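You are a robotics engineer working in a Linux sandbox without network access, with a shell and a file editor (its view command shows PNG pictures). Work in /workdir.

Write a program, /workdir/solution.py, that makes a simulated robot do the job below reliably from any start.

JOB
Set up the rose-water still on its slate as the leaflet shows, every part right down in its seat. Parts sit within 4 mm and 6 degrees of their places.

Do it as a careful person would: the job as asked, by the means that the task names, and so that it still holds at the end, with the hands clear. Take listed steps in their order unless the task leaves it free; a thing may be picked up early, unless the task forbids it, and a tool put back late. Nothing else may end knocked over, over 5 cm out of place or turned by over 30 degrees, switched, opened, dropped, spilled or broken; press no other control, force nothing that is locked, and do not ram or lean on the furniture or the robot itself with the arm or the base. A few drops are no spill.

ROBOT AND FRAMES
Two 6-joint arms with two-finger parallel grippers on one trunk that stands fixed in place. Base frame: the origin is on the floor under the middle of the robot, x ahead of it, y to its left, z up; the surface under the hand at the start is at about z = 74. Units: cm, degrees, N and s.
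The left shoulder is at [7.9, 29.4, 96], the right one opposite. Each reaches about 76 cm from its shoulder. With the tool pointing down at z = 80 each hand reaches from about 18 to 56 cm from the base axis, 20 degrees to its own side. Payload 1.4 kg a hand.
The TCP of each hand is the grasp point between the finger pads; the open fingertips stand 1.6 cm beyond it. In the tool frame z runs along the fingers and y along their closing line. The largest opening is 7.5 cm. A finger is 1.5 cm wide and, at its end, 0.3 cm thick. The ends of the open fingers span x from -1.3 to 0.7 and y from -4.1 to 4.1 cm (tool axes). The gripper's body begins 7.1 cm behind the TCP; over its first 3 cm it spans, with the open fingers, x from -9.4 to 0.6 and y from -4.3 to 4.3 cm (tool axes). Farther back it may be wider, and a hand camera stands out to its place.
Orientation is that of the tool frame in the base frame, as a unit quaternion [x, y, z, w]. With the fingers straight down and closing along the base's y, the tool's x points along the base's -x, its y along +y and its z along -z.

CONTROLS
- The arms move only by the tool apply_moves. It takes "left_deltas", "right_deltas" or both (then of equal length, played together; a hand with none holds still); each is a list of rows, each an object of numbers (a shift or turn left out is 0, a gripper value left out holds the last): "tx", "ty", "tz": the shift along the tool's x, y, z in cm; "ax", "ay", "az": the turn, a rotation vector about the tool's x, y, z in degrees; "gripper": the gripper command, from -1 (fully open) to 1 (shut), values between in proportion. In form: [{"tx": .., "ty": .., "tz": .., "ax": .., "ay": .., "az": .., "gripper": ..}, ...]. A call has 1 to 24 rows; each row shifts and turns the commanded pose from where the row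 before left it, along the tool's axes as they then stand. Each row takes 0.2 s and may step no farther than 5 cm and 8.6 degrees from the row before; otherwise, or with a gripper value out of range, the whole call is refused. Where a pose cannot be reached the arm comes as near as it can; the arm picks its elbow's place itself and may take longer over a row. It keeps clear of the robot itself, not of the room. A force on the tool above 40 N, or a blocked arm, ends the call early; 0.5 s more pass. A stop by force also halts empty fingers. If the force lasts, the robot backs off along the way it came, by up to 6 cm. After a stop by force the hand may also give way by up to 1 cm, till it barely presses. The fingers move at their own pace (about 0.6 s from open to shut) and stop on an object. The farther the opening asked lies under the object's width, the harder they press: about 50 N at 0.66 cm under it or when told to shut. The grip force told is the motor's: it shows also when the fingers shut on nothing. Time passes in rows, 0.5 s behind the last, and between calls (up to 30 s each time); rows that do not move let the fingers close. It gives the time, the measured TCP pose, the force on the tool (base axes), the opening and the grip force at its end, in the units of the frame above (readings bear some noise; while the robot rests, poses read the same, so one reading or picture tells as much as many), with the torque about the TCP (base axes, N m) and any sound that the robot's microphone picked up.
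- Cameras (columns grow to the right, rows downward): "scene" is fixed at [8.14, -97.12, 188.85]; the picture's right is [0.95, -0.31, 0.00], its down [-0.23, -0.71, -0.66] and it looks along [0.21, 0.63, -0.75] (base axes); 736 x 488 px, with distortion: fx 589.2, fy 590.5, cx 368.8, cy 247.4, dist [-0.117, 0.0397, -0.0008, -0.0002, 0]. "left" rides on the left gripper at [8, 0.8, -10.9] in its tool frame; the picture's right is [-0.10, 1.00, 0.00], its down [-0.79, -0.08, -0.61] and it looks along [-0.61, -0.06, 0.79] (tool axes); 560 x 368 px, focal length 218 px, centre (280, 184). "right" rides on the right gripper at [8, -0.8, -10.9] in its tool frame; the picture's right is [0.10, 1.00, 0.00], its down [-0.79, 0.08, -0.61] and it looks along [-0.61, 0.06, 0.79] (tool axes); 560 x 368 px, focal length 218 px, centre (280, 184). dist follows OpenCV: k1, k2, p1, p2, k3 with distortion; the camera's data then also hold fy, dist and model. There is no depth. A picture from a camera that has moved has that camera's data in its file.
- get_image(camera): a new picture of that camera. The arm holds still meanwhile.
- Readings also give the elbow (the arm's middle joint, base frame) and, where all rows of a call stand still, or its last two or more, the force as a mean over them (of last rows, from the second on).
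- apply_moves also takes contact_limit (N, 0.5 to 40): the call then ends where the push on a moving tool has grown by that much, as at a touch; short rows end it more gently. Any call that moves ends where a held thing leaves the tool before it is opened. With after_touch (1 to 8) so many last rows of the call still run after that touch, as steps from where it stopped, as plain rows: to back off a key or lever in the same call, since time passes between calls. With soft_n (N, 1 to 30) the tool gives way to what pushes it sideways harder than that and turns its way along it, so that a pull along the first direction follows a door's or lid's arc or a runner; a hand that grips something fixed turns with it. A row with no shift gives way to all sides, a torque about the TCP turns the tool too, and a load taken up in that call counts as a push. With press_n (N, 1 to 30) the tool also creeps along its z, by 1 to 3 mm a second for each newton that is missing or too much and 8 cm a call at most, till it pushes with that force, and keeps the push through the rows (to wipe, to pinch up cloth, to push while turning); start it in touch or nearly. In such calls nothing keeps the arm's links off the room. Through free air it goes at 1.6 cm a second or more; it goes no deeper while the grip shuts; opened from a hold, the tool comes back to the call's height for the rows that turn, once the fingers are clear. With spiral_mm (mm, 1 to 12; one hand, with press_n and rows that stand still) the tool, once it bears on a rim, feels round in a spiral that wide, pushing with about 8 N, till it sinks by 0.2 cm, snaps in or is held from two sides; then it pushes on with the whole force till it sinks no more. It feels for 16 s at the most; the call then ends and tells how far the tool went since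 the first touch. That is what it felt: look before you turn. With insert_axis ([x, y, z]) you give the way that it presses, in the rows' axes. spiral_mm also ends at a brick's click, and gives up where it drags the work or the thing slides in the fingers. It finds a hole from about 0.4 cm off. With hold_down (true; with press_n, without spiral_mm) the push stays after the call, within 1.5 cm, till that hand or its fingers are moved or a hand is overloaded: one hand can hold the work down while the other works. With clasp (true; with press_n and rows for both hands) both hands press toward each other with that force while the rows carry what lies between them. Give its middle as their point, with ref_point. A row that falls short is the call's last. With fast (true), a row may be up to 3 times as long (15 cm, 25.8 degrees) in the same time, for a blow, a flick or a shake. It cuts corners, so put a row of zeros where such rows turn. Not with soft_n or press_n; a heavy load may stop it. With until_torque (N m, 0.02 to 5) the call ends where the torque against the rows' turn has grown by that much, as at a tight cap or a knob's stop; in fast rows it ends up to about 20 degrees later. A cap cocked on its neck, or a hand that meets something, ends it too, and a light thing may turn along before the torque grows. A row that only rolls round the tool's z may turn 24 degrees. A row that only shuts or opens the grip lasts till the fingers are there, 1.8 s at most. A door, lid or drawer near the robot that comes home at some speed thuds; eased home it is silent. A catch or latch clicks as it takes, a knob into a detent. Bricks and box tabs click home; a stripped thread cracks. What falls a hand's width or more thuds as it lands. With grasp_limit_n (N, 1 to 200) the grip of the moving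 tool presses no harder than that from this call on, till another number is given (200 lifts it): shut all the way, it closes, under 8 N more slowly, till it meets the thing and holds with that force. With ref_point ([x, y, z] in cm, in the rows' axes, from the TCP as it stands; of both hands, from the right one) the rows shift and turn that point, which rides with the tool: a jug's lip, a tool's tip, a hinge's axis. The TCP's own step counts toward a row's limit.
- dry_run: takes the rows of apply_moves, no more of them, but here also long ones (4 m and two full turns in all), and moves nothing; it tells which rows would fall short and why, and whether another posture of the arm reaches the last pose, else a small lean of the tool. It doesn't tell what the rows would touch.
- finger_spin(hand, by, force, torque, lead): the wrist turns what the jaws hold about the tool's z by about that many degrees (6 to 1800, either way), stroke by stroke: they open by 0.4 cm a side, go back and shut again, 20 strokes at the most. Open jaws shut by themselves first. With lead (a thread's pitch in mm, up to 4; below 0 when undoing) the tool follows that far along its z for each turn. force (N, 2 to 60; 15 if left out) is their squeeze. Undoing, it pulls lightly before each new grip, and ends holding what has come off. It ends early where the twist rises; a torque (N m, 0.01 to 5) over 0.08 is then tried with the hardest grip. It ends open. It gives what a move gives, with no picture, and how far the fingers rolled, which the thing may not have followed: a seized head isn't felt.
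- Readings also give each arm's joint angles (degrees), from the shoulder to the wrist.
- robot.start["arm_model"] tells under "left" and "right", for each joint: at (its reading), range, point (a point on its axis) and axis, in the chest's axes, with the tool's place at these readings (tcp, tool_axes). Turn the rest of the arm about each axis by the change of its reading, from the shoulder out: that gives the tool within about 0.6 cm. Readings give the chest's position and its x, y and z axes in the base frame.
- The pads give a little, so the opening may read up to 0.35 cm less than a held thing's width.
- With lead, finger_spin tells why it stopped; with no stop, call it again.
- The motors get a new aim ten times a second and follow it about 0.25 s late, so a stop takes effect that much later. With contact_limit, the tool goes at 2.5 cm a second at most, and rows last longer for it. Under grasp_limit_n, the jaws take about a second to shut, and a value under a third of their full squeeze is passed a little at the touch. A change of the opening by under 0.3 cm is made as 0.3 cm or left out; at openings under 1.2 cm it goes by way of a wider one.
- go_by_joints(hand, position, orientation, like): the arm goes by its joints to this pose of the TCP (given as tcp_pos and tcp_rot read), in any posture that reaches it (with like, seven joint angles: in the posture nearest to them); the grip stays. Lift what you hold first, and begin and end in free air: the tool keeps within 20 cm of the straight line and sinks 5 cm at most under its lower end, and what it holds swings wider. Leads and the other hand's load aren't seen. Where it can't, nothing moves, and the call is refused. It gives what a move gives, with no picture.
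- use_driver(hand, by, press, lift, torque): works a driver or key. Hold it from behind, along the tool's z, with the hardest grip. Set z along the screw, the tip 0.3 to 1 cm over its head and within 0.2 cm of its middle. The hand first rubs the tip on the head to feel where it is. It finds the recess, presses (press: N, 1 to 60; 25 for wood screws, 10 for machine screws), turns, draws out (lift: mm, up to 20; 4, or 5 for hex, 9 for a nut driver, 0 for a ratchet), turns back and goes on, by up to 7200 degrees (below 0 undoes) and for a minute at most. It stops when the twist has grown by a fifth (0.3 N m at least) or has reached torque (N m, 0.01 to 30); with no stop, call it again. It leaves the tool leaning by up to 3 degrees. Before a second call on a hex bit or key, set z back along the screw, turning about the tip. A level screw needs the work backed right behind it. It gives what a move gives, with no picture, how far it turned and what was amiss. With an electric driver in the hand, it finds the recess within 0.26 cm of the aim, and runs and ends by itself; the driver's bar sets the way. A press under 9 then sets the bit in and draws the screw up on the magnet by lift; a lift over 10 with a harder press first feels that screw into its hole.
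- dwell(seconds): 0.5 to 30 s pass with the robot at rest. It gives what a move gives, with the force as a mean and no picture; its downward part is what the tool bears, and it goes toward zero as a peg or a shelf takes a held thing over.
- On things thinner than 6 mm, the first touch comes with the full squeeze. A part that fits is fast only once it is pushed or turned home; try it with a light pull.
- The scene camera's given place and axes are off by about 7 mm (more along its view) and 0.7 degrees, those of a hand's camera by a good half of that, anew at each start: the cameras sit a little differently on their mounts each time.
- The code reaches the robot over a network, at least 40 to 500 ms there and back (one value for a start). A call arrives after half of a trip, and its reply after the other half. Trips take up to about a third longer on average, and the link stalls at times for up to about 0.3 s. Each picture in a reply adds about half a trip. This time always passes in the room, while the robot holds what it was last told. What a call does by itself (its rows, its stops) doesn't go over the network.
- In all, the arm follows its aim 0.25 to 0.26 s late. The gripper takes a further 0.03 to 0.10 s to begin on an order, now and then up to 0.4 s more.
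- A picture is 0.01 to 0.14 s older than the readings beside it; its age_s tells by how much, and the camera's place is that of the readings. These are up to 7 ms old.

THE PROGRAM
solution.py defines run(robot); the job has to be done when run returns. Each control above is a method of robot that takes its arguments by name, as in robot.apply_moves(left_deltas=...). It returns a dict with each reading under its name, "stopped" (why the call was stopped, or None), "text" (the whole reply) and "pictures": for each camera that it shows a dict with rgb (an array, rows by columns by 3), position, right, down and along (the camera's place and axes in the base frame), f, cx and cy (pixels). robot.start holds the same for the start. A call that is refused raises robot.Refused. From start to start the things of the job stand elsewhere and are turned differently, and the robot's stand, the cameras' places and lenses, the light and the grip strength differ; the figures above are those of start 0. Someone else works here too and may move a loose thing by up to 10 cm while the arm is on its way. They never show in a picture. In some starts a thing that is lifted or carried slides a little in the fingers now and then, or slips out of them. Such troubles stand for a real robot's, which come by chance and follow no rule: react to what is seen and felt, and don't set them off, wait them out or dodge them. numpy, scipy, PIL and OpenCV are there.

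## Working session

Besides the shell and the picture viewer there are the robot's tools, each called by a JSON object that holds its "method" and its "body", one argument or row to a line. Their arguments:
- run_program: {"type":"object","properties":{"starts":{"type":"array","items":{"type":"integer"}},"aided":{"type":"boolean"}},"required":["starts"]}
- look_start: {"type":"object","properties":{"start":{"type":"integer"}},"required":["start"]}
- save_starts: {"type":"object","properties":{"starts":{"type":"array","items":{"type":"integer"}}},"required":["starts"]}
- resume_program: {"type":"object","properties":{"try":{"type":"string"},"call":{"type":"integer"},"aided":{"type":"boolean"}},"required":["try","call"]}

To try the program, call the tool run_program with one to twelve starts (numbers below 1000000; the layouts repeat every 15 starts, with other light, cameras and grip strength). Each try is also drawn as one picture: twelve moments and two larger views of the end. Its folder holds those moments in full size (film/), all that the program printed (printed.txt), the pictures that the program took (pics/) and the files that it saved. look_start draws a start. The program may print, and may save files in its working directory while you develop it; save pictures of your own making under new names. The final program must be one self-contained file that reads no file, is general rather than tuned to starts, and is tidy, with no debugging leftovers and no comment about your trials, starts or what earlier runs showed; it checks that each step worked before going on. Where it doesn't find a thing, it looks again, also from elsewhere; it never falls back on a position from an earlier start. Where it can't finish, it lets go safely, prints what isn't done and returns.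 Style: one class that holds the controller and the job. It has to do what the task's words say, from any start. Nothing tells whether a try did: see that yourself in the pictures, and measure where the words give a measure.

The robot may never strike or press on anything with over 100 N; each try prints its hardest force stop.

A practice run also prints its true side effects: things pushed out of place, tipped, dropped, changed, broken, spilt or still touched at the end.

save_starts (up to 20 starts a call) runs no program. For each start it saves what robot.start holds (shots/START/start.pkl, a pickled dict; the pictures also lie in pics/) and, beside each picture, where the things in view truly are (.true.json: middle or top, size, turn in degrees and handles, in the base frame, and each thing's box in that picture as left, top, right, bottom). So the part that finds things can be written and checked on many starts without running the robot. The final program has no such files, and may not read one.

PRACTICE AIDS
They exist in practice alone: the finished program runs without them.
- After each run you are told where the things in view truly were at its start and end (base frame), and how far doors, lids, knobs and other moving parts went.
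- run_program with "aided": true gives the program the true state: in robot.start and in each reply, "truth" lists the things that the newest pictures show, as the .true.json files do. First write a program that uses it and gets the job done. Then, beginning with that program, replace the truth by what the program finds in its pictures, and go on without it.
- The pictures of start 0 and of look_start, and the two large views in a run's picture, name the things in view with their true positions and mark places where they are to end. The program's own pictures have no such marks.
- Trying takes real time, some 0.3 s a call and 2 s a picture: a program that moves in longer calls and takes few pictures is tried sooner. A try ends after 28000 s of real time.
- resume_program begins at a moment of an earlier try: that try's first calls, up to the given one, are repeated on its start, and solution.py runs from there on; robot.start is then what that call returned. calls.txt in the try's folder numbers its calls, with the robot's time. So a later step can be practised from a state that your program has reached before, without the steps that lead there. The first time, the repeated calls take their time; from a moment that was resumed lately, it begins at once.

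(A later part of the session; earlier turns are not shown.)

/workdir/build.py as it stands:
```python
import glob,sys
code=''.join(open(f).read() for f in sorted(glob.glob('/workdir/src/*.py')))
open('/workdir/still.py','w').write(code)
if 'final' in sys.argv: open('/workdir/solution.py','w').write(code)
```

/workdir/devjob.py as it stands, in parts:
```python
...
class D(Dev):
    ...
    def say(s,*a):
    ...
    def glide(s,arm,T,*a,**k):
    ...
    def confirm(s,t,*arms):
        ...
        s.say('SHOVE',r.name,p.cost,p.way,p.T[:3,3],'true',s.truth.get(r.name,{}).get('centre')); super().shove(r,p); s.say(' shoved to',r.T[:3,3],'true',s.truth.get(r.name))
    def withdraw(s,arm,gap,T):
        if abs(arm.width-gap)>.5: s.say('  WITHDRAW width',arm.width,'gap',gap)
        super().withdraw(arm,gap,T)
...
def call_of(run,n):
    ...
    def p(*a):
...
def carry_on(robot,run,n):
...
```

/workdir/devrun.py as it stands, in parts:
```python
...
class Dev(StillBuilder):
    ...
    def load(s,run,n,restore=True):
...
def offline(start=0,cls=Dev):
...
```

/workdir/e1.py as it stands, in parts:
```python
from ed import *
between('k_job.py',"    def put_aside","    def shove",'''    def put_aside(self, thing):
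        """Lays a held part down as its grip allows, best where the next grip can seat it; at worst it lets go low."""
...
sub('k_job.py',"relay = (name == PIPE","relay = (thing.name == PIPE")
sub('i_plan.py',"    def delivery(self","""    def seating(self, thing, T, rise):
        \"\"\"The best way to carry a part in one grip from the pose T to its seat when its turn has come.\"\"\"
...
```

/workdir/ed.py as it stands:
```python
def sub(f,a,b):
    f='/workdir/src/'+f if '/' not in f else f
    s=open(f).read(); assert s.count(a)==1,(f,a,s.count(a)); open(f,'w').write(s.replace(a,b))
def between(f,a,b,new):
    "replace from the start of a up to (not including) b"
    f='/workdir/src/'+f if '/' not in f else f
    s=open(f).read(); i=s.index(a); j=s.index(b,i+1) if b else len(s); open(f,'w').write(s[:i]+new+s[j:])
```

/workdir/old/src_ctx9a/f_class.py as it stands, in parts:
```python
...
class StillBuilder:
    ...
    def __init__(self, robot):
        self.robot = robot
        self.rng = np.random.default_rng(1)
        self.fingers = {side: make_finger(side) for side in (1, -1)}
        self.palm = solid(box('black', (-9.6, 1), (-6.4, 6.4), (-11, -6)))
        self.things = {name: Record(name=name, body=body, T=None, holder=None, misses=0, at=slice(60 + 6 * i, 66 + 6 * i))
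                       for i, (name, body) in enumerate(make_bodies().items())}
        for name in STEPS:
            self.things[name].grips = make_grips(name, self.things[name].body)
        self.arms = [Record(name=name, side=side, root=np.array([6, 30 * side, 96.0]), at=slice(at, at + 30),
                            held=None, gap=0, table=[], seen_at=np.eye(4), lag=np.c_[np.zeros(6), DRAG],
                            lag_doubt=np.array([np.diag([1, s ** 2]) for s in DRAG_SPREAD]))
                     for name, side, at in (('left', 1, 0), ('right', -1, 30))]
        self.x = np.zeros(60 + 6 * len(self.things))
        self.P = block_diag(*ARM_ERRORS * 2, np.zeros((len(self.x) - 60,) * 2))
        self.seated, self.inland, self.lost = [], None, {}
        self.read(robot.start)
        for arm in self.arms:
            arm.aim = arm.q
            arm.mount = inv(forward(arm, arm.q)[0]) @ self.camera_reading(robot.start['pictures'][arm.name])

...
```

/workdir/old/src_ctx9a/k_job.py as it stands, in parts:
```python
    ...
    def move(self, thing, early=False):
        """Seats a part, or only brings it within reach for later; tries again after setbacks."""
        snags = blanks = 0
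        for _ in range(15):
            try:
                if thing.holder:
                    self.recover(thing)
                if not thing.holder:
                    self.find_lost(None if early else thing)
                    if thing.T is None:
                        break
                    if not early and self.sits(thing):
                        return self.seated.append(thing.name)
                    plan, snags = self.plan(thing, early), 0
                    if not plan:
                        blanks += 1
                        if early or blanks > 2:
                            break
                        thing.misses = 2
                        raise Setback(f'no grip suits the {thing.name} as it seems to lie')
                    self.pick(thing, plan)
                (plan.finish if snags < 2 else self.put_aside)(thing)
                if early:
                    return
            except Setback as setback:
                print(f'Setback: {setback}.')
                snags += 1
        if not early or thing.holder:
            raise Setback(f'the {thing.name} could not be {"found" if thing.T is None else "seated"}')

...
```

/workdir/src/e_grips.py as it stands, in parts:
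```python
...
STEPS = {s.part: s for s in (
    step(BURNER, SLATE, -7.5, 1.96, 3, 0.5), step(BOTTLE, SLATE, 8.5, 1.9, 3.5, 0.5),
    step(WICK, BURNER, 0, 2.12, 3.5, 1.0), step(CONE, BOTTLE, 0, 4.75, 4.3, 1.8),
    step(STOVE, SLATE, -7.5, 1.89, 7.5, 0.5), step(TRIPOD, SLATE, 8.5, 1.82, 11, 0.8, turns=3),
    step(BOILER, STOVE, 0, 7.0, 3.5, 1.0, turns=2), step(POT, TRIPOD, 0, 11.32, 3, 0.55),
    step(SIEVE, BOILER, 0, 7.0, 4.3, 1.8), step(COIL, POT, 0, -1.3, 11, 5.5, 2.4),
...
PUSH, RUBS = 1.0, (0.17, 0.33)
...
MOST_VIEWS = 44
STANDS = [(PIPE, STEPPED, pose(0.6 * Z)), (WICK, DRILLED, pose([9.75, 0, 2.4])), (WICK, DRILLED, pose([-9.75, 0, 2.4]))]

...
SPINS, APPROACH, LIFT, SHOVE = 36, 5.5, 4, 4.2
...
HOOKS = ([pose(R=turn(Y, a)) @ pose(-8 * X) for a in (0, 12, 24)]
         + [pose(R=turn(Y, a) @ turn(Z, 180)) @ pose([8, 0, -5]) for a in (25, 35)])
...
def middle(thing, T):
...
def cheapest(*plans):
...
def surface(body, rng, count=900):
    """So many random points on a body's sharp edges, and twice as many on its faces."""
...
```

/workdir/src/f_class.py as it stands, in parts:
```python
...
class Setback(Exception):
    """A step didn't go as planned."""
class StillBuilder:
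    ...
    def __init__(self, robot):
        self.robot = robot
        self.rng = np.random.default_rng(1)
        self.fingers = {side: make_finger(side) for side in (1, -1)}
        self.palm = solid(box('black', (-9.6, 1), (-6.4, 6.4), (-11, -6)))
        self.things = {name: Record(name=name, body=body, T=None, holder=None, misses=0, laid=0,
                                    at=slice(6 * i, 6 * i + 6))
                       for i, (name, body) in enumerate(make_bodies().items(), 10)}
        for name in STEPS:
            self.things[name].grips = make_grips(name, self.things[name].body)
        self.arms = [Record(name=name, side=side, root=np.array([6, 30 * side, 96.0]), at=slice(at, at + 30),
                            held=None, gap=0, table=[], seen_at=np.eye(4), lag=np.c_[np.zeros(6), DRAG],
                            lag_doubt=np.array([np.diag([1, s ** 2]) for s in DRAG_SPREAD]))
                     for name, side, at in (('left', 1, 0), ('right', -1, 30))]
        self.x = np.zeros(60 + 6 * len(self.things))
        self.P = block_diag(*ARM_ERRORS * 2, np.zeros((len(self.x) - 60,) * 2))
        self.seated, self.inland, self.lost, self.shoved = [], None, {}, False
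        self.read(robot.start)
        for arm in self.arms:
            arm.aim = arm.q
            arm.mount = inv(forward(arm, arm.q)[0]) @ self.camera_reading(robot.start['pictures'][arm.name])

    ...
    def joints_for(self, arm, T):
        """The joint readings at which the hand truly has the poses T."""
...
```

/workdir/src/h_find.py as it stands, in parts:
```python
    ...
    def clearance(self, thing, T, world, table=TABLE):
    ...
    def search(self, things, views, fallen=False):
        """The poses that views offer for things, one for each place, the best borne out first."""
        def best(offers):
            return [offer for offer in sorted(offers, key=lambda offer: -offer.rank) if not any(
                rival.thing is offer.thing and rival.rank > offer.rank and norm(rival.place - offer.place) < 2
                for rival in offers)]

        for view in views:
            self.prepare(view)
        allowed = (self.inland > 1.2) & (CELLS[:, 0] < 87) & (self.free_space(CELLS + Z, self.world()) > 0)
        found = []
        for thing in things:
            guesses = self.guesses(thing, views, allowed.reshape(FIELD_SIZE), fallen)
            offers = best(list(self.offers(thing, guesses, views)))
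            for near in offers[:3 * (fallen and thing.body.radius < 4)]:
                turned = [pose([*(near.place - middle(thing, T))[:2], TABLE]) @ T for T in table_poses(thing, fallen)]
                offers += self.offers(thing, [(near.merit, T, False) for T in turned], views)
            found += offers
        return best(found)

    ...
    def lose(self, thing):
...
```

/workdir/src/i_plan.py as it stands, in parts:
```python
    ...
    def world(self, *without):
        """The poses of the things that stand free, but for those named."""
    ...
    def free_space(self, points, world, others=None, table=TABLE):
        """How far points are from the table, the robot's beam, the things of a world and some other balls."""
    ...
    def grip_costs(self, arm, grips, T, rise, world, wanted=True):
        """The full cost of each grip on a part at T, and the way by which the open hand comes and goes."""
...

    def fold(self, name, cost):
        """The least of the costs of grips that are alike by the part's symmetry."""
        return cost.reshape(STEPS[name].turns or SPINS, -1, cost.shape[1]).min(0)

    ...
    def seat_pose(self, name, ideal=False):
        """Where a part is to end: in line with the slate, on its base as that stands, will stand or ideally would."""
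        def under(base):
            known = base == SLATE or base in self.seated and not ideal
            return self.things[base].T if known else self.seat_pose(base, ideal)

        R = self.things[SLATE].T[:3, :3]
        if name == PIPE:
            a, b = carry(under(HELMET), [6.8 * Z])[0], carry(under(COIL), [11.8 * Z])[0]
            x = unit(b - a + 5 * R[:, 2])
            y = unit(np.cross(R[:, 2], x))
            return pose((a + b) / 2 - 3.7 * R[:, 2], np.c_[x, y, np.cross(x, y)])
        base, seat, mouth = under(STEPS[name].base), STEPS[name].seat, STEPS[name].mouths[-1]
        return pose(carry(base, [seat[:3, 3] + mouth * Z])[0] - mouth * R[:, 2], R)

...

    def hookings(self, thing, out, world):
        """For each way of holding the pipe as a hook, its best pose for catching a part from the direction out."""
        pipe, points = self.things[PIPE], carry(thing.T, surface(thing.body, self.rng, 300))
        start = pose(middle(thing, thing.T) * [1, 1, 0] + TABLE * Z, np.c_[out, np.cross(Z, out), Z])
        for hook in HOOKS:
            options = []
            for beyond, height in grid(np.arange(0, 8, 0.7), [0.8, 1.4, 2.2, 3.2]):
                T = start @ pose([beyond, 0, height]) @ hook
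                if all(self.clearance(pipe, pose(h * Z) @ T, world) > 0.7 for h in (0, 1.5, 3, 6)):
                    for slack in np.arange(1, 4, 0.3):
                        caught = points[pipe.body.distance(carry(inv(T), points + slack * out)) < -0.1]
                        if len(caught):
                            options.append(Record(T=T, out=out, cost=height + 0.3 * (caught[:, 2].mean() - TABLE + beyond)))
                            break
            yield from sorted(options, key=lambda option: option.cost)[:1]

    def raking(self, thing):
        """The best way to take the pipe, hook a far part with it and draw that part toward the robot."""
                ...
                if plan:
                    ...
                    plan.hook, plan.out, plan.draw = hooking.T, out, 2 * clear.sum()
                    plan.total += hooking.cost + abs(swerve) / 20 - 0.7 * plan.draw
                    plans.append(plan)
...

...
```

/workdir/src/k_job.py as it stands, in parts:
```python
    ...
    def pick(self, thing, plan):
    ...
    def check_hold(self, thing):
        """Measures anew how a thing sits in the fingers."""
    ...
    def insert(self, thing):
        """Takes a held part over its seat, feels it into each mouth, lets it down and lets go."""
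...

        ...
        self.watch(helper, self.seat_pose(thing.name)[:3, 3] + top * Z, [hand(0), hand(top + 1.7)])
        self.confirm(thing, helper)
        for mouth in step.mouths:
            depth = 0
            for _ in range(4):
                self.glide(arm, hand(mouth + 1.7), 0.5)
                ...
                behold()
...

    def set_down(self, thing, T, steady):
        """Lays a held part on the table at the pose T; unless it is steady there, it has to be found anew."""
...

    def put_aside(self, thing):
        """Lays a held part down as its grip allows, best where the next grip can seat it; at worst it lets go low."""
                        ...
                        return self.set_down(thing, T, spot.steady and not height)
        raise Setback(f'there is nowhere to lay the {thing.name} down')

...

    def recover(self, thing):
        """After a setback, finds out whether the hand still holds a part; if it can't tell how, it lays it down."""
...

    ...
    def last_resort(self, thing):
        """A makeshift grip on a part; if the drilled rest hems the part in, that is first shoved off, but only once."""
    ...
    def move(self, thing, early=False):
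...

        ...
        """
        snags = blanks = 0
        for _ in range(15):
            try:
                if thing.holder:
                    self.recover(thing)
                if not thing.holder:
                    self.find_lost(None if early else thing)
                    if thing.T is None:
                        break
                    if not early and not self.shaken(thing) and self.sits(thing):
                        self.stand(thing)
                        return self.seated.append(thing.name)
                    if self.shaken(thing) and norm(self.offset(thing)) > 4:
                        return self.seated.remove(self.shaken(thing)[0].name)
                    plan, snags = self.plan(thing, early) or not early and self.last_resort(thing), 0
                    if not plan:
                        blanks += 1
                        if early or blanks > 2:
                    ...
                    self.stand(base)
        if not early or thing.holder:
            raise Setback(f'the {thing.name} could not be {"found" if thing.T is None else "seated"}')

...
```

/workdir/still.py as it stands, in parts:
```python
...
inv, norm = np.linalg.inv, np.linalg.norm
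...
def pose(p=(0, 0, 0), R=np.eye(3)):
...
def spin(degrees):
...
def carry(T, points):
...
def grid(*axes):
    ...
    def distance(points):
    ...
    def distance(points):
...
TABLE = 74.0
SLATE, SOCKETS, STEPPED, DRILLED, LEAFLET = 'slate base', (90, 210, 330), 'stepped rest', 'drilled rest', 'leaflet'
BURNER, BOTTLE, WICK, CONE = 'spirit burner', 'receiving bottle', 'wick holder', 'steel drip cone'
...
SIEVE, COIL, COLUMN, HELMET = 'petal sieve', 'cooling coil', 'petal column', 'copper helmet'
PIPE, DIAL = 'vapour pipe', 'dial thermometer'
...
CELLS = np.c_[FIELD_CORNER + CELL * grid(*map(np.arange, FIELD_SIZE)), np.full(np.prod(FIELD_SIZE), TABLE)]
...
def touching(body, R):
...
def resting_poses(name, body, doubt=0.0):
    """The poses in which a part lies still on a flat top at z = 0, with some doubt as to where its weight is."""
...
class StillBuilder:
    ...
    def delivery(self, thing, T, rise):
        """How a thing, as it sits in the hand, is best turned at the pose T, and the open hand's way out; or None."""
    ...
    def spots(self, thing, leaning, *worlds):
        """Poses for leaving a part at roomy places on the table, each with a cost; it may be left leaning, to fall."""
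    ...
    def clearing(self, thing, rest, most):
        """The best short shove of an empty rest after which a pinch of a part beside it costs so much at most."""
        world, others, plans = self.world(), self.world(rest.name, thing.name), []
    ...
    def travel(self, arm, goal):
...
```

```bash
cd /workdir && python3 - <<'E'
from ed import *
between('i_plan.py','    def hookings(self','    def raking(self','''    def hookings(self, thing, out, world):
        """For each way of holding the pipe as a hook, its best pose for meeting a part low and square from behind."""
        pipe, points = self.things[PIPE], carry(thing.T, surface(thing.body, self.rng, 300))
        start = pose(middle(thing, thing.T) * [1, 1, 0] + TABLE * Z, np.c_[out, np.cross(Z, out), Z])
        for hook in HOOKS:
            options = []
            for beyond, height in grid(np.arange(0, 8, 0.7), [0.8, 1.4, 2.2, 3.2, 5, 7.5]):
                T = start @ pose([beyond, 0, height]) @ hook
                if all(self.clearance(pipe, pose(h * Z) @ T, world) > 0.7 for h in (0, 1.5, 3, 6)):
                    gaps = np.array([pipe.body.distance(carry(inv(T), points + k * 0.3 * out)) for k in range(12)])
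                    for k in np.flatnonzero(gaps.min(1) < 0)[:1]:
                        i = gaps[k].argmin()
                        slant = 1 - (gaps[k - 1, i] - gaps[k, i]) / 0.3
                        options.append(Record(T=T, total=height / 2 + 6 * slant + 0.3 * (points[i, 2] - TABLE + beyond)))
            yield from filter(None, [cheapest(*options)])

''')
sub('i_plan.py','plan.total += hooking.cost +','plan.total += hooking.total +')
sub('i_plan.py','''        R = self.things[SLATE].T[:3, :3]
        if name == PIPE:
''','''        R = self.things[SLATE].T[:3, :3]
        if name == PIPE and self.racking:
            return self.things[STEPPED].T @ RACKED
        if name == PIPE:
''')
sub('e_grips.py','''STANDS = [(PIPE, STEPPED, pose(0.6 * Z)), (WICK,''','''RACKED = pose(0.6 * Z)
STANDS = [(PIPE, STEPPED, RACKED), (WICK,''')
sub('f_class.py','''        self.seated, self.inland, self.lost, self.shoved = [], None, {}, False
''','''        self.seated, self.inland, self.lost = [], None, {}
        self.shoved = self.racking = False
''')
sub('h_find.py','''        allowed = (self.inland > 1.2) & (CELLS[:, 0] < 87) & (self.free_space(CELLS + Z, self.world()) > 0)
''','''        allowed = (self.inland > 1.2) & (fallen | (CELLS[:, 0] < 87)) & (self.free_space(CELLS + Z, self.world()) > 0)
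''')
sub('k_job.py','''    def recover(self, thing):''','''    def rake(self, thing, plan):
        """Hooks a part that is out of reach with the pipe and draws it nearer; it then has to be found anew."""
        arm, pipe = plan.arm, self.things[PIPE]
        hook = pose(-middle(thing, thing.T)) @ plan.hook

        def hand(shift):
            return pose(middle(thing, thing.T) + shift) @ hook @ inv(pipe.T)

        self.seated = [name for name in self.seated if name != PIPE]
        self.pick(pipe, plan)
        self.travel(arm, self.joints_for(arm, hand(2 * LIFT * Z)))
        self.check_hold(pipe)
        for height in (LIFT, 0):
            self.confirm(thing, arm)
            self.glide(arm, hand(height * Z), 0.5)
        goals = [hand(shift - plan.draw * plan.out) for shift in (0, plan.out, plan.out + 2 * LIFT * Z)]
        thing.T = pose((2 - plan.draw) * plan.out) @ thing.T
        self.lose(thing)
        for goal in goals:
            self.glide(arm, goal, 0.4, PUSH / 10)

    def put_back(self, pipe):
        """Returns the pipe after its use as a hook: to its seat if that is ready, else to its rest or the table."""
        self.racking = HELMET not in self.seated and self.things[STEPPED].T is not None
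        try:
            if not self.racking and HELMET not in self.seated:
                raise Setback(f'the {STEPPED} is missing')
            self.insert(pipe)
        except Setback:
            if pipe.holder:
                self.put_aside(pipe)
            raise
        finally:
            self.racking = False

    def recover(self, thing):''')
sub('k_job.py','''        snags = blanks = 0
        for _ in range(15):
            try:
                if thing.holder:
                    self.recover(thing)
                if not thing.holder:
''','''        snags = blanks = 0
        pipe = self.things[PIPE]
        for _ in range(15):
            try:
                for held in filter(None, [arm.held for arm in self.arms]):
                    self.recover(held)
                if pipe.holder and thing is not pipe:
                    self.put_back(pipe)
                if not early and STEPS[thing.name].base not in self.seated + [SLATE]:
                    return
                if not thing.holder:
''')
sub('k_job.py','''                    plan, snags = self.plan(thing, early) or not early and self.last_resort(thing), 0
                    if not plan:
''','''                    plan, snags = self.plan(thing, early), 0
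                    raking = not plan and not (early and self.graspable(thing)) and self.raking(thing)
                    if raking:
                        self.rake(thing, raking)
                        continue
                    plan = plan or not early and self.last_resort(thing)
                    if not plan:
''')
sub('k_job.py','''        if not early or thing.holder:
            raise''','''        if not early or thing.holder or pipe.holder:
            raise''')
sub('i_plan.py','''    def fold(self, name, cost):''','''    def graspable(self, thing):
        return any(self.grip_costs(arm, thing.grips, thing.T, LIFT, self.world())[0].min() < np.inf for arm in self.arms)

    def fold(self, name, cost):''')
sub('./devjob.py','''    def withdraw(s,arm,gap,T):''','''    def rake(s,th,p):
        s.say('RAKE',th.name,middle(th,th.T),'draw',p.draw,'total %.1f'%p.total); super().rake(th,p)
    def withdraw(s,arm,gap,T):''')
E
python3 build.py; python3 t74.py; grep -n "FOUND\|look" runs/042_start73/log.txt | grep -B1 FOUND | head -4;  grep -n "FOUND\|look" runs/038_start56/log.txt | grep -B1 FOUND | head -4
```

```text
042_start73 [87. 29. 77.] left cost 1.4 total -11.6 draw 22 pitch 52 grip [-8.   0.   9.3] tip-c [1.2 0.1 2.2] pipe x [ 1.   -0.01  0.  ] 8s
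038_start56 [87. 47. 77.] left cost 3.8 total -9.1 draw 24 pitch 76 grip [-8.   0.   9.3] tip-c [ 7.5 -0.4  0.8] pipe x [ 1.   -0.06  0.  ] 8s
L13 coil/0 [ 85. -30.  80.] NONE 4s
L13 coil/-1 [ 85. -30.  78.] right cost 9.5 total 7.5 draw 14 pitch 68 grip [-8.5 -0.8  9.9] tip-c [ 5.9 -3.3  3.2] pipe x [ 0.87 -0.5   0.  ] 7s
L13 coil/-1 [ 85. -30.  78.] right cost 10.7 total 10.9 draw 10 pitch 68 grip [-8.5 -0.8  9.9] tip-c [ 6.5 -3.7  3.2] pipe x [ 0.87 -0.5   0.  ] 7s
L4 ther/0 [ 81. -58.  76.] right cost 2.8 total 2.2 draw 6 pitch 59 grip [-8.4 -0.3  9.6] tip-c [ 2.6 -3.   0.8] pipe x [ 0.64 -0.77  0.  ] 10s
L4 ther/1 [ 81. -58.  75.] right cost 2.8 total -0.4 draw 10 pitch 59 grip [-8.4 -0.3  9.6] tip-c [ 2.6 -3.   1.4] pipe x [ 0.64 -0.77  0.  ] 10s
L9 coil/-1 [ 80. -60.  78.] right cost 8.9 total 11.2 draw 6 pitch 78 grip [-8.5 -0.9  9.7] tip-c [ 3.8 -4.8  2.1] pipe x [ 0.6  -0.77 -0.21] 7s
L2 cone/0 [ 82. -36.  76.] right cost 2.9 total 0.1 draw 10 pitch 52 grip [-8.4 -0.6 10.2] tip-c [ 0.4 -0.2  3.2] pipe x [ 0.82 -0.57  0.  ] 11s
L11 colu/0 [89. 44. 77.] left cost 2.6 total -12.5 draw 26 pitch 68 grip [-8.5 -0.3  9.5] tip-c [ 0.5 -0.1  1.4] pipe x [ 0.94 -0.35  0.  ] 10s
253: look 147 l  
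255:FOUND petal column [87.6  29.17 76.68] 0 0.48 true [87.8, 28.6, 76.9] 0
--
272: look 161 r  
280: look 161 l  
282:FOUND petal column [86.65 46.61 77.01] 90 0.47 true [86.5, 46.2, 77.0] 91
--
299: look 175 r  
```

```bash
cd /workdir; cat > solution.py <<'E'
import sys; sys.path.insert(0,'/workdir')
from devjob import *
def run(robot): carry_on(robot,'042_start73',147)
E
python3 -c "
from devjob import *
print(call_of('042_start73',147),call_of('038_start56',161))"
```

```text
369 406
```

{"method": "resume_program", "body": {
  "try": "042_start73",
  "call": 369,
  "aided": true
}}

```text
start 73: the program ran to its end; ended at 1120 s after 219 calls; force stops 0; side effects: none; picture: runs/044_start73/film.png
truly, at the start (base frame, cm): spirit burner middle [35.6, 22.3, 75.6], turned 54.0 degrees; wick holder middle [61.2, -17.0, 77.9], turned -88.0 degrees; black stove ring middle [59.8, 31.2, 78.0], turned -94.0 degrees; copper boiler middle [47.6, 51.9, 78.4], turned -36.0 degrees; petal sieve middle [48.5, 28.9, 75.4], turned 66.0 degrees; petal column middle [79.6, 32.8, 76.9], turned 148.0 degrees; copper helmet middle [37.0, 33.4, 77.4], turned -110.0 degrees; receiving bottle middle [41.1, -23.3, 77.3], turned 6.0 degrees; steel drip cone middle [36.8, -16.8, 75.9], turned -128.0 degrees; black tripod middle [49.0, -35.8, 79.9], turned -82.0 degrees; cooler pot middle [50.7, -21.9, 77.8], turned 14.0 degrees; cooling coil middle [77.6, -27.4, 79.9], turned -33.0 degrees; vapour pipe middle [35.7, 3.3, 79.7], turned -75.0 degrees; dial thermometer middle [38.5, -33.0, 75.5], turned 95.0 degrees; stepped rest middle [35.7, 3.3, 77.4], turned -75.0 degrees; slate base middle [54.8, 5.0, 75.3], turned -90.0 degrees
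truly, at the end (base frame, cm): black stove ring middle [54.9, 12.5, 79.8], turned -109.0 degrees; copper boiler middle [54.8, 12.5, 87.2], turned -90.0 degrees; petal column middle [54.7, 12.5, 93.7], turned 136.0 degrees; copper helmet middle [54.8, 12.6, 99.2], turned -135.0 degrees; receiving bottle middle [54.8, -3.4, 79.1], turned 28.0 degrees; steel drip cone middle [54.6, -3.5, 82.5], turned -118.0 degrees; black tripod middle [54.8, -3.5, 81.7], turned -90.0 degrees; cooler pot middle [54.8, -3.5, 90.8], turned 32.0 degrees; cooling coil middle [54.8, -3.4, 91.7], turned -4.0 degrees; vapour pipe middle [54.8, 4.6, 101.5], turned -90.0 degrees; dial thermometer middle [54.8, 12.7, 106.6], turned 135.0 degrees; stepped rest middle [35.6, 3.6, 77.4], turned -75.0 degrees; drilled rest middle [61.4, -26.9, 75.7], turned -87.0 degrees
CHECK all good looks 233
```

```bash
cd /workdir && cut -c1-170 runs/044_start73/log.txt | head -64; cat > solution.py <<'E'
import sys; sys.path.insert(0,'/workdir')
from devjob import *
def run(robot): carry_on(robot,'038_start56',161)
E
```

```text
MOVE petal column
SEARCH ['colu'] colu[54.3 12.8 93.8] t0 0.06/-0.03 colu[78.8 33.3 76.9] t1 0.06/-0.03
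 look 148 l  
 look 149 l  
 look 150 l  
 look 151 l  
 look 152 l  
 look 153 l  
 look 154 l  
 look 155 r  
 look 156 r  
 look 157 r  
 look 158 r  
 look 159 r  
 look 160 r  
 look 161 r  
SEARCH ['colu'] colu[87.1 29.1 76.9] t0 0.63/0.56 colu[53.9 12.8 93.9] t4 0.37/0.28 colu[82.5 29.1 77.7] t60 0.27/0.20 colu[83.2 27.  77.5] t71 0.25/0.20
SEARCH ['colu'] colu[87.1 29.1 76.9] t0 0.63/0.56 colu[53.9 12.8 93.9] t4 0.37/0.28 colu[82.5 29.1 77.7] t60 0.27/0.20 colu[84.5 30.3 77.6] t60 0.27/0.20
FOUND petal column [87.11 29.06 76.86] 0 0.56 true [87.8, 28.6, 76.9] 0
RAKE petal column [87.11 29.06 76.86] draw 22 total -11.5
PICK vapour pipe left cost 2.5 pitch 68 insert t=745
 look 162 l 0.75/41  true c[35.7, 3.3, 79.7] foot 74.6 tilt 0
  glide err [-0.15  0.13  0.05] 0.5 
 look 163 l 0.74/43  true c[35.7, 3.3, 79.7] foot 74.6 tilt 0
  glide err [ 0.29 -0.14  0.14] 0.5 
 look 164 l 0.71/45  true c[35.7, 3.3, 79.7] foot 74.6 tilt 0
  glide err [0.3  0.1  0.13] 0.9 
 look 165 l 0.65/69  true c[36.3, 3.4, 83.7] foot 78.6 tilt 1
 width 1.2 gap 1.3
 look 166 l 0.66/69  true c[81.2, 28.8, 88.5] foot 81.5 tilt 13
 look 167 l 0.64/47  true c[87.8, 28.6, 76.9] foot 74.0 tilt 0
  glide err [-0.04  0.15 -1.29] 0.8 
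 look 168 l 0.65/73  true c[87.8, 28.6, 76.9] foot 74.0 tilt 0
  glide err [0.02 0.11 0.11] 0.2 
LOSE petal column [67.29 29.19 73.96] [87.8, 28.6, 76.9]
  glide err [0.14 0.11 0.1 ] 0.2 
  glide err [-0.06  0.16 -0.09] 0.3 
  glide err [ 0.04  0.11 -0.2 ] 0.2 
RECOVER width 1.2
 look 169 l 0.68/67  true c[61.3, 29.0, 89.2] foot 82.5 tilt 11
INSERT vapour pipe
 look 170 l 0.66/67 off [0.21 0.42 3.77] tilt 0.7 true c[36.0, 3.5, 83.4] foot 78.2 tilt 1
 look 171 r 0.70/104 off [0.28 0.26 3.72] tilt 1.2 true c[35.9, 3.5, 83.3] foot 78.1 tilt 1
  glide err [ 0.14 -0.06 -0.22] 0.2 off [ 0.16 -0.02  2.65] tilt 0.2
  glide err [ 0.19  0.06 -0.07] 0.2 off [0.16 0.08 1.9 ] tilt 0.1
 look 173 lr 0.65/52 0.61/112 off [0.12 0.13 1.87] tilt 0.2 true c[35.9, 3.4, 81.5] foot 76.4 tilt 0
  glide err [-0.08 -0.02  0.01] 0.3 off [-0.13 -0.02  1.5 ] tilt 0.2
  glide err [-0.09  0.07 -0.07] 0.8 off [-0.01  0.05  0.92] tilt 0.8
  rub off [0.   0.36 0.44] tilt 0.6
 look 175 lr 0.64/40 0.63/102 off [-0.01  0.49  0.27] tilt 0.9 true c[35.7, 3.7, 80.0] foot 74.8 tilt 1
  glide err [-0.05 -0.07  0.15] 0.6 off [-0.01 -0.14  0.17] tilt 0.7
  glide err [0.33 0.04 0.52] 1.9 off [-0.01 -0.14  0.17] tilt 0.7
 look 177 lr 0.73/41 0.63/105 off [-0.06  0.09  0.15] tilt 0.6 true c[35.7, 3.5, 79.7] foot 74.6 tilt 0
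DONE vapour pipe off [-0.06  0.09  0.15] tilt 0.6
 look 178 l  
 look 179 l  
 look 180 l   boil:0.30/35
SEARCH ['colu'] colu[68.8 29.2 76.7] t1 0.67/0.57 colu[54.7 12.7 93.9] t17 0.29/0.20 colu[71.7 28.  78.3] t81 0.21/0.14 colu[60.  20.5 87.9] t90 0.18/0.13
 look 181 l  
 look 182 l  
 look 183 l  
SEARCH ['colu'] colu[68.8 29.2 76.7] t1 0.72/0.61 colu[53.7 12.9 93.7] t2 0.29/0.20 colu[73.2 29.6 77. ] t90 0.19/0.14 colu[59.3 19.7 88.1] t53 0.17/0.11
FOUND petal column [68.78 29.2  76.66] 1 0.61 true [69.4, 28.8, 76.9] 0
PICK petal column left cost 1.5 pitch 48 insert t=910
```

View /workdir/runs/044_start73/film.png

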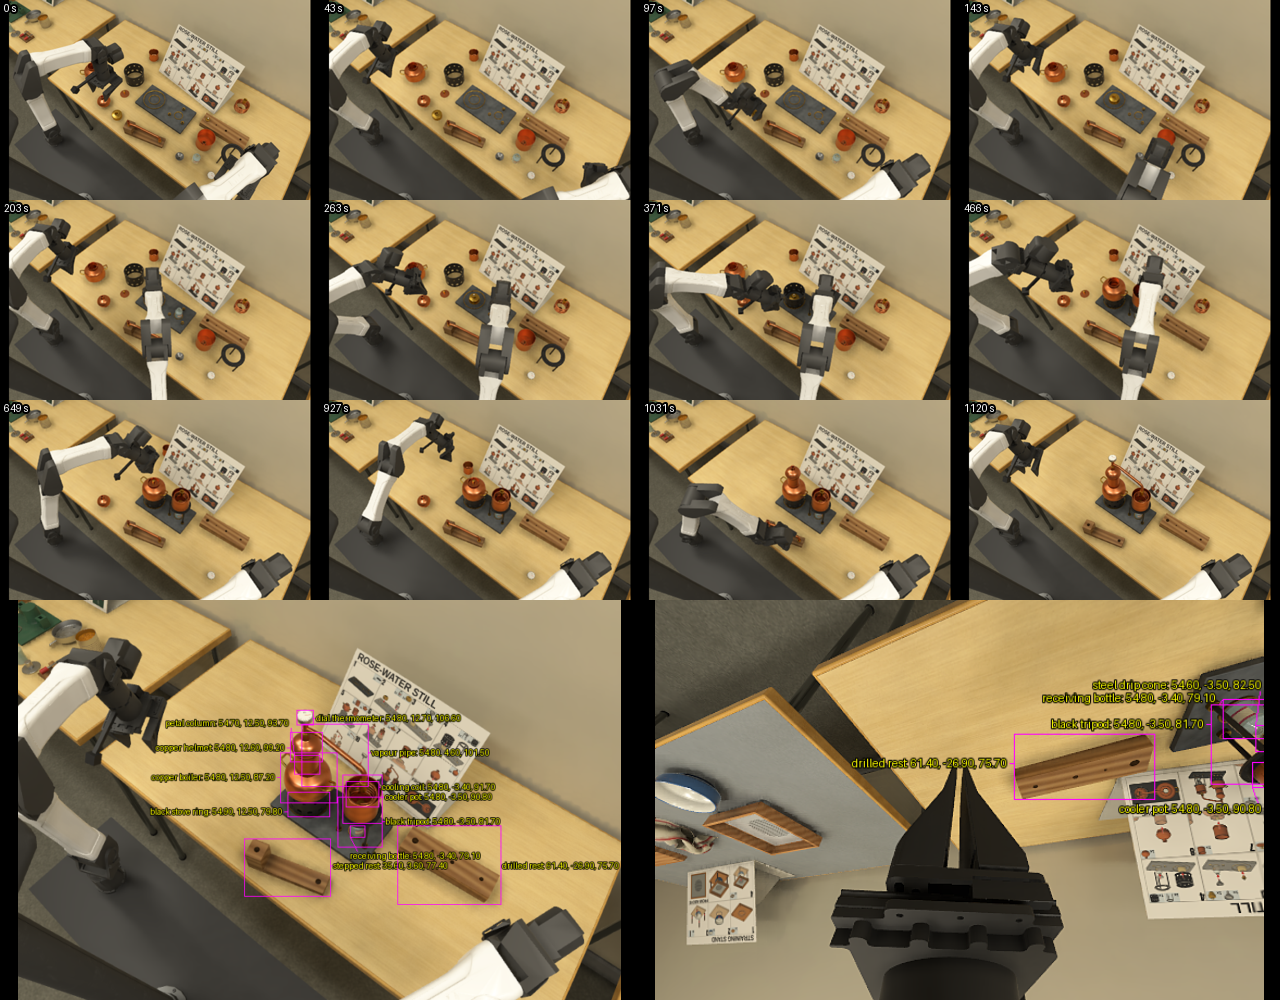

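{"method": "resume_program", "body": {
  "try": "038_start56",
  "call": 406,
  "aided": true
}}

```text
start 56: the program crashed; ended at 2315 s after 717 calls; force stops 0; side effects: still pipe is still touched; picture: runs/045_start56/film.png
truly, at the start (base frame, cm): spirit burner middle [41.9, 22.5, 75.6], turned -13.0 degrees; wick holder middle [61.8, -12.0, 77.9], turned -90.0 degrees; black stove ring middle [62.5, 37.8, 78.0], turned 8.0 degrees; copper boiler middle [46.6, 42.5, 78.4], turned -79.0 degrees; petal sieve middle [47.8, 58.0, 75.4], turned 143.0 degrees; petal column middle [79.1, 40.3, 76.9], turned -148.0 degrees; copper helmet middle [33.3, 39.7, 77.4], turned -92.0 degrees; receiving bottle middle [39.2, -16.6, 77.3], turned -5.0 degrees; steel drip cone middle [61.7, -39.7, 75.9], turned -18.0 degrees; black tripod middle [37.9, -32.5, 79.9], turned 123.0 degrees; cooler pot middle [48.8, -14.9, 77.8], turned 140.0 degrees; cooling coil middle [69.7, -10.2, 79.9], turned -92.0 degrees; vapour pipe middle [34.9, 5.1, 79.7], turned -93.0 degrees; dial thermometer middle [69.2, -23.4, 75.5], turned 164.0 degrees; stepped rest middle [34.9, 5.1, 77.4], turned -93.0 degrees; slate base middle [54.8, 10.0, 75.3], turned -90.0 degrees
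truly, at the end (base frame, cm): black stove ring middle [54.8, 17.4, 79.8], turned -10.0 degrees; copper boiler middle [54.8, 17.4, 87.2], turned -91.0 degrees; petal sieve middle [54.8, 17.4, 91.2], turned 93.0 degrees; petal column middle [75.8, 41.0, 77.0], turned -169.0 degrees; copper helmet middle [33.3, 39.7, 77.4], turned -92.0 degrees; receiving bottle middle [54.8, 1.5, 79.1], turned 11.0 degrees; steel drip cone middle [54.9, 1.7, 82.5], turned 20.0 degrees; black tripod middle [54.8, 1.5, 81.7], turned 149.0 degrees; cooler pot middle [54.8, 1.5, 90.8], turned 144.0 degrees; cooling coil middle [54.8, 1.5, 91.7], turned -80.0 degrees; vapour pipe middle [34.7, 5.2, 83.3], turned -93.0 degrees; dial thermometer middle [69.2, -23.4, 75.5], turned 164.0 degrees; stepped rest middle [34.0, 6.0, 77.4], turned -98.0 degrees; slate base middle [54.8, 10.0, 75.3], turned -90.0 degrees
Setback: there is nowhere to lay the vapour pipe down.
Setback: there is nowhere to lay the vapour pipe down.
Setback: there is nowhere to lay the vapour pipe down.
Setback: there is nowhere to lay the vapour pipe down.
Setback: there is nowhere to lay the vapour pipe down.
Setback: there is nowhere to lay the vapour pipe down.
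Setback: there is nowhere to lay the vapour pipe down.
Setback: there is nowhere to lay the vapour pipe down.
Setback: there is nowhere to lay the vapour pipe down.
Setback: there is nowhere to lay the vapour pipe down.
Setback: there is nowhere to lay the vapour pipe down.
Setback: there is nowhere to lay the vapour pipe down.
Setback: there is nowhere to lay the vapour pipe down.
Setback: there is nowhere to lay the vapour pipe down.
Setback: there is nowhere to lay the vapour pipe down.
CHECK ['hold unseen', 'colu [ 21.   23.5 -17.5] tilt 91', 'helm [-21.5  22.2 -21.8] tilt 0', 'pipe [-20.1  -4.3 -18.3] tilt 1', 'ther [ 14.4 -40.9 -31. ] tilt 0'] looks 449
Traceback (most recent call last):
  File "solution.py", line 3, in run
    def run(robot): carry_on(robot,'038_start56',161)
                    ~~~~~~~~^^^^^^^^^^^^^^^^^^^^^^^^^
  File "/workdir/devjob.py", line 123, in carry_on
    for name in J.undone()[:1]: J.say('MOVE',name); J.move(J.things[name])
                                                    ~~~~~~^^^^^^^^^^^^^^^^
  File "/workdir/devjob.py", line 30, in move
    try: super().move(th,early)
         ~~~~~~~~~~~~^^^^^^^^^^
  File "/workdir/still.py", line 2360, in move
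    raise Setback(f'the {thing.name} could not be {"found" if thing.T is None else "seated"}')
still.Setback: the petal column could not be found
```

```bash
cd /workdir; grep -v 'glide err\|^  rub\|^ look' runs/045_start56/log.txt | cut -c1-190 | head -90
```

```text
MOVE petal column
SEARCH ['colu'] colu[54.8 17.5 93.8] t0 0.06/-0.03 colu[77.6 40.3 77. ] t2 0.06/-0.03
SEARCH ['colu'] colu[86.9 46.6 76.9] t91 0.56/0.48 colu[84.2 46.1 77.5] t60 0.35/0.25 colu[54.7 17.6 93.9] t4 0.31/0.22 colu[82.4 44.3 77.6] t60 0.22/0.16
SEARCH ['colu'] colu[86.9 46.6 76.9] t91 0.56/0.48 colu[84.2 46.1 77.5] t60 0.35/0.25 colu[54.7 17.6 93.9] t8 0.32/0.23 colu[52.3  4.5 98.3] t13 0.30/0.24
FOUND petal column [86.9  46.63 76.92] 91 0.48 true [86.5, 46.2, 77.0] 91
RAKE petal column [86.9  46.63 76.92] draw 24 total -9.1
PICK vapour pipe left cost 3.4 pitch 68 insert t=970
 width 1.16 gap 1.3
LOSE petal column [67.6  44.32 76.94] [86.5, 46.2, 77.0]
RECOVER width 1.16
INSERT vapour pipe
ASIDE vapour pipe 0
SETBACK there is nowhere to lay the vapour pipe down.
RECOVER width 1.16
INSERT vapour pipe
ASIDE vapour pipe 0
SETBACK there is nowhere to lay the vapour pipe down.
RECOVER width 1.16
INSERT vapour pipe
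ASIDE vapour pipe 0
SETBACK there is nowhere to lay the vapour pipe down.
RECOVER width 1.16
INSERT vapour pipe
ASIDE vapour pipe 0
SETBACK there is nowhere to lay the vapour pipe down.
RECOVER width 1.16
INSERT vapour pipe
ASIDE vapour pipe 0
SETBACK there is nowhere to lay the vapour pipe down.
RECOVER width 1.16
INSERT vapour pipe
ASIDE vapour pipe 0
SETBACK there is nowhere to lay the vapour pipe down.
RECOVER width 1.16
INSERT vapour pipe
ASIDE vapour pipe 0
SETBACK there is nowhere to lay the vapour pipe down.
RECOVER width 1.16
INSERT vapour pipe
ASIDE vapour pipe 0
SETBACK there is nowhere to lay the vapour pipe down.
RECOVER width 1.16
INSERT vapour pipe
ASIDE vapour pipe 0
SETBACK there is nowhere to lay the vapour pipe down.
RECOVER width 1.16
INSERT vapour pipe
ASIDE vapour pipe 0
SETBACK there is nowhere to lay the vapour pipe down.
RECOVER width 1.16
INSERT vapour pipe
ASIDE vapour pipe 0
SETBACK there is nowhere to lay the vapour pipe down.
RECOVER width 1.16
INSERT vapour pipe
ASIDE vapour pipe 0
SETBACK there is nowhere to lay the vapour pipe down.
RECOVER width 1.16
INSERT vapour pipe
ASIDE vapour pipe 0
SETBACK there is nowhere to lay the vapour pipe down.
RECOVER width 1.16
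INSERT vapour pipe
ASIDE vapour pipe 0
SETBACK there is nowhere to lay the vapour pipe down.
GIVEUP Traceback (most recent call last):
  File "/workdir/devjob.py", line 30, in move
    try: super().move(th,early)
         ~~~~~~~~~~~~^^^^^^^^^^
  File "/workdir/still.py", line 2360, in move
    raise Setback(f'the {thing.name} could not be {"found" if thing.T is None else "seated"}')
still.Setback: the petal column could not be found

ASIDE vapour pipe 0
SETBACK there is nowhere to lay the vapour pipe down.
```

```bash
cd /workdir && awk '/^RAKE/{f=1} f' runs/045_start56/log.txt | cut -c1-150 | head -75
```

```text
RAKE petal column [86.9  46.63 76.92] draw 24 total -9.1
PICK vapour pipe left cost 3.4 pitch 68 insert t=970
 look 176 l 0.65/48  true c[34.9, 5.1, 79.7] foot 74.6 tilt 0
  glide err [0.16 0.1  0.1 ] 0.4 
 look 177 l 0.66/49  true c[34.9, 5.1, 79.7] foot 74.6 tilt 0
  glide err [-0.1  -0.06  0.06] 0.3 
 look 178 l 0.66/54  true c[34.9, 5.1, 79.7] foot 74.6 tilt 0
  glide err [0.16 0.1  0.15] 0.1 
 look 179 l 0.64/52  true c[34.9, 5.1, 79.7] foot 74.6 tilt 0
  glide err [-0.02  0.29 -0.25] 1.0 
 look 180 l 0.57/92  true c[33.7, 5.9, 82.6] foot 76.6 tilt 6 step:0.12/45
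 width 1.16 gap 1.3
 look 181 l 0.62/95  true c[84.0, 45.4, 87.5] foot 82.0 tilt 3
 look 182 l 0.65/30  true c[86.5, 46.2, 77.0] foot 73.7 tilt 91
  glide err [0.1  0.15 0.2 ] 0.4 
 look 183** l 0.48/98  true c[86.5, 46.2, 77.0] foot 73.7 tilt 91
  glide err [0.03 0.01 0.22] 0.4 
LOSE petal column [67.6  44.32 76.94] [86.5, 46.2, 77.0]
  glide err [-0.21  0.02 -0.18] 0.3 
  glide err [ 0.04 -0.02 -0.12] 0.4 
  glide err [ 0.   -0.11 -0.08] 0.2 
RECOVER width 1.16
 look 184 l 0.64/97  true c[61.8, 41.6, 88.6] foot 83.5 tilt 1
INSERT vapour pipe
 look 185 l 0.61/96 off [0.21 0.05 3.46] tilt 0.8 true c[35.0, 5.0, 83.1] foot 77.8 tilt 1 step:0.09/70
 look 186 r 0.67/98 off [0.32 0.06 3.35] tilt 0.8 true c[35.0, 5.0, 83.0] foot 77.8 tilt 1 step:0.20/138
  glide err [-0.05  0.04 -0.2 ] 0.2 off [-0.03  0.01  2.72] tilt 0.5
  glide err [-0.1  -0.05 -0.05] 0.2 off [-0.11 -0.08  1.98] tilt 0.3
 look 188 lr 0.59/84 0.70/104 off [-0.19 -0.02  2.11] tilt 0.3 true c[34.7, 5.1, 81.7] foot 76.6 tilt 1 step:0.15/82 step:0.18/136
  glide err [ 0.14 -0.03  0.13] 0.3 off [ 0.16 -0.06  1.65] tilt 0.6
  glide err [0.15 0.02 0.18] 1.0 off [ 0.27 -0.01  1.16] tilt 1.2
  rub off [ 0.5  -0.02  1.25] tilt 0.9
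  rub off [ 0.38 -0.11  1.27] tilt 0.6
 look 190 lr 0.60/72 0.70/103 off [ 0.1  -0.19  1.27] tilt 0.5 true c[34.9, 4.9, 80.9] foot 75.8 tilt 0 step:0.16/76 step:0.19/136
  glide err [-0.11 -0.07  0.15] 0.3 off [-0.14 -0.06  3.05] tilt 0.3
  glide err [-0.03  0.07 -0.12] 0.8 off [-0.15  0.04  1.91] tilt 0.5
 look 192 lr 0.60/88 0.70/104 off [-0.31  0.08  2.01] tilt 0.5 true c[34.6, 5.2, 81.6] foot 76.5 tilt 1 step:0.10/85 step:0.20/136
  glide err [-0.11 -0.02 -0.07] 0.5 off [-0.2  -0.05  1.45] tilt 0.3
  glide err [-0.06 -0.06  0.15] 0.4 off [-0.04 -0.1   1.13] tilt 0.6
  rub off [ 0.42 -0.    1.19] tilt 0.7
  rub off [0.48 0.03 1.2 ] tilt 0.9
 look 194 lr 0.60/72 0.74/103 off [0.29 0.01 1.28] tilt 0.9 true c[35.0, 5.1, 80.9] foot 75.8 tilt 1 step:0.16/79 step:0.21/134
  glide err [ 0.16 -0.03  0.22] 0.7 off [ 0.27 -0.07  3.15] tilt 1.0
  glide err [-0.16  0.09 -0.08] 0.2 off [-0.19  0.09  1.92] tilt 0.1
 look 196 lr 0.61/88 0.70/103 off [-0.29  0.19  2.06] tilt 0.2 true c[34.6, 5.3, 81.7] foot 76.4 tilt 1 ring:0.06/26 step:0.19/86 bott:0.27/31 step:0.
  glide err [ 0.12 -0.06  0.16] 0.1 off [ 0.11 -0.07  1.68] tilt 0.2
  glide err [ 0.04 -0.1   0.21] 0.7 off [ 0.06 -0.15  1.21] tilt 0.9
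  rub off [ 0.43 -0.07  1.2 ] tilt 0.7
  rub off [ 0.57 -0.05  1.24] tilt 0.8
 look 198 lr 0.61/72 0.72/103 off [ 0.28 -0.12  1.28] tilt 0.7 true c[35.0, 5.0, 80.9] foot 75.8 tilt 1 step:0.17/80 step:0.22/136
  glide err [0.23 0.   0.08] 0.5 off [ 0.28 -0.06  3.03] tilt 0.7
  glide err [ 0.03  0.05 -0.07] 0.2 off [0.01 0.06 1.93] tilt 0.1
 look 200 lr 0.58/88 0.66/101 off [-0.06  0.16  2.04] tilt 0.2 true c[34.8, 5.3, 81.6] foot 76.4 tilt 1 step:0.18/86 bott:0.30/31 step:0.20/136
  glide err [-0.14  0.05  0.12] 0.3 off [-0.16  0.03  1.64] tilt 0.2
  glide err [ 0.1  -0.09  0.2 ] 1.0 off [ 0.16 -0.15  1.2 ] tilt 1.1
  rub off [ 0.38 -0.08  1.22] tilt 0.5
  rub off [0.6  0.1  1.22] tilt 0.5
 look 202 lr 0.58/74 0.72/103 off [ 0.38 -0.04  1.28] tilt 0.6 true c[35.1, 5.1, 80.9] foot 75.8 tilt 1 step:0.17/85 step:0.22/136
  glide err [0.17 0.05 0.03] 0.7 off [0.32 0.05 3.52] tilt 1.0
ASIDE vapour pipe 0
SETBACK there is nowhere to lay the vapour pipe down.
RECOVER width 1.16
 look 203 l 0.62/99  true c[35.0, 5.2, 83.2] foot 78.0 tilt 2 step:0.11/72
INSERT vapour pipe
 look 204 l 0.61/99 off [-0.12  0.05  3.55] tilt 0.2 true c[34.7, 5.1, 83.2] foot 78.1 tilt 1 step:0.10/73
 look 205 r 0.69/99 off [0.   0.05 3.53] tilt 0.1 true c[34.7, 5.1, 83.2] foot 78.1 tilt 1 step:0.20/135
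  glide err [-0.06  0.09 -0.13] 0.8 off [-0.11  0.11  2.76] tilt 0.4
  glide err [-0.04 -0.06 -0.12] 0.5 off [-0.04 -0.04  1.87] tilt 0.1
 look 207 lr 0.61/89 0.70/103 off [-0.2  -0.01  1.95] tilt 0.1 true c[34.6, 5.1, 81.6] foot 76.4 tilt 1 step:0.14/86 step:0.20/133
  glide err [0.24 0.08 0.18] 0.5 off [0.34 0.09 1.66] tilt 0.6
  glide err [ 0.03 -0.06  0.19] 1.2 off [ 0.11 -0.13  1.19] tilt 1.3
  rub off [ 0.27 -0.07  1.23] tilt 0.5
  rub off [ 0.44 -0.04  1.27] tilt 0.6
 look 209 lr 0.59/74 0.72/103 off [ 0.15 -0.15  1.3 ] tilt 0.4 true c[34.9, 4.9, 80.9] foot 75.8 tilt 0 step:0.29/83 step:0.19/133
  glide err [0.12 0.01 0.04] 0.6 off [ 0.13 -0.01  2.96] tilt 0.1
```

```bash
cd /workdir && python3 - <<'E'
from ed import *
between('k_job.py','    def put_back(self','    def recover(self','''    def put_back(self, pipe):
        """Returns the pipe after its use as a hook: to its seat if that is ready, else to its rest."""
        self.racking = HELMET not in self.seated
        try:
            self.insert(pipe)
        finally:
            self.racking = False

''')
sub('k_job.py','''        self.confirm(thing, helper)
        for mouth''','''        self.confirm(thing, helper)
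        if self.racking:
            self.confirm(self.things[STEPPED], arm, helper)
        for mouth''')
sub('k_job.py','''                    self.put_back(pipe)
''','''                    (self.put_aside if snags > 1 or self.things[STEPPED].T is None else self.put_back)(pipe)
''')
sub('k_job.py','''        raise Setback(f'there is nowhere to lay''','''        turns = Rotation.from_quat(self.rng.normal(size=(1500 * bool(spots), 4))).as_matrix()
        leans = [touching(thing.body, R) for R in turns]
        for k, lean in enumerate(sorted(leans, key=lambda T: middle(thing, T)[2])):
            place = middle(thing, spots[k % len(spots)].T) - middle(thing, lean)
            T = pose([*place[:2], TABLE + 0.3]) @ lean
            if self.delivery(thing, T, LIFT):
                return self.set_down(thing, T, False)
        raise Setback(f'there is nowhere to lay''')
E
python3 build.py; cat > t75.py <<'E'
from devrun import *
J=offline(11); v=J.load('runs/045_start56',186); p=J.things[PIPE]; r=J.things[STEPPED]
def sd(th,T,st): print('set_down',middle(th,T),'z',T[:3,2],st,'%.0fs'%(time.time()-t))
J.set_down=sd; t=time.time(); J.put_aside(p)
V={'left':J.load('runs/045_start56',185,False),'right':v}; J.shoot=lambda a:V[a.name]
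J.confirm(p,J.arms[1]); print('rest before',r.T[:3,3],np.degrees(np.arctan2(r.T[1,0],r.T[0,0])))
b=J.confirm(r,*J.arms); print('rest after',r.T[:3,3],np.degrees(np.arctan2(r.T[1,0],r.T[0,0])),[s[STEPPED].share for s in b.supports],'true 34.0 6.0 -98')
J=offline(11); J.load('runs/045_start56',186); c=J.things[COLUMN]; p=J.things[PIPE]; p.holder.held=None; p.holder=None; p.T=J.things[STEPPED].T@RACKED
for yaw in (0,45,90,135):
    T=spin(yaw)@[T for T in resting_poses(COLUMN,c.body) if abs(T[2,2])<.2][0]; c.T=pose([*(np.array([75.8,41])-middle(c,T)[:2]),74])@T; J.lost={}
    q=J.plan(c,False); print(yaw,q and (q.arm.name,round(q.cost,1),round(q.total,1)),flush=True)
E
python3 t75.py
```

```text
set_down [ 42.   -26.    75.98] z [0.34 0.81 0.47] False 8s
rest before [34.9   5.18 74.05] -92.7786961288381
rest after [34.09  6.11 74.  ] -97.70819885812544 [np.float64(0.7174369089826685), np.float64(0.7124931450330033)] true 34.0 6.0 -98
0 ('left', np.float64(4.7), np.float64(11.0))
45 ('left', np.float64(3.7), np.float64(10.0))
90 ('left', np.float64(6.2), np.float64(12.9))
135 ('left', np.float64(4.0), np.float64(4.0))
```

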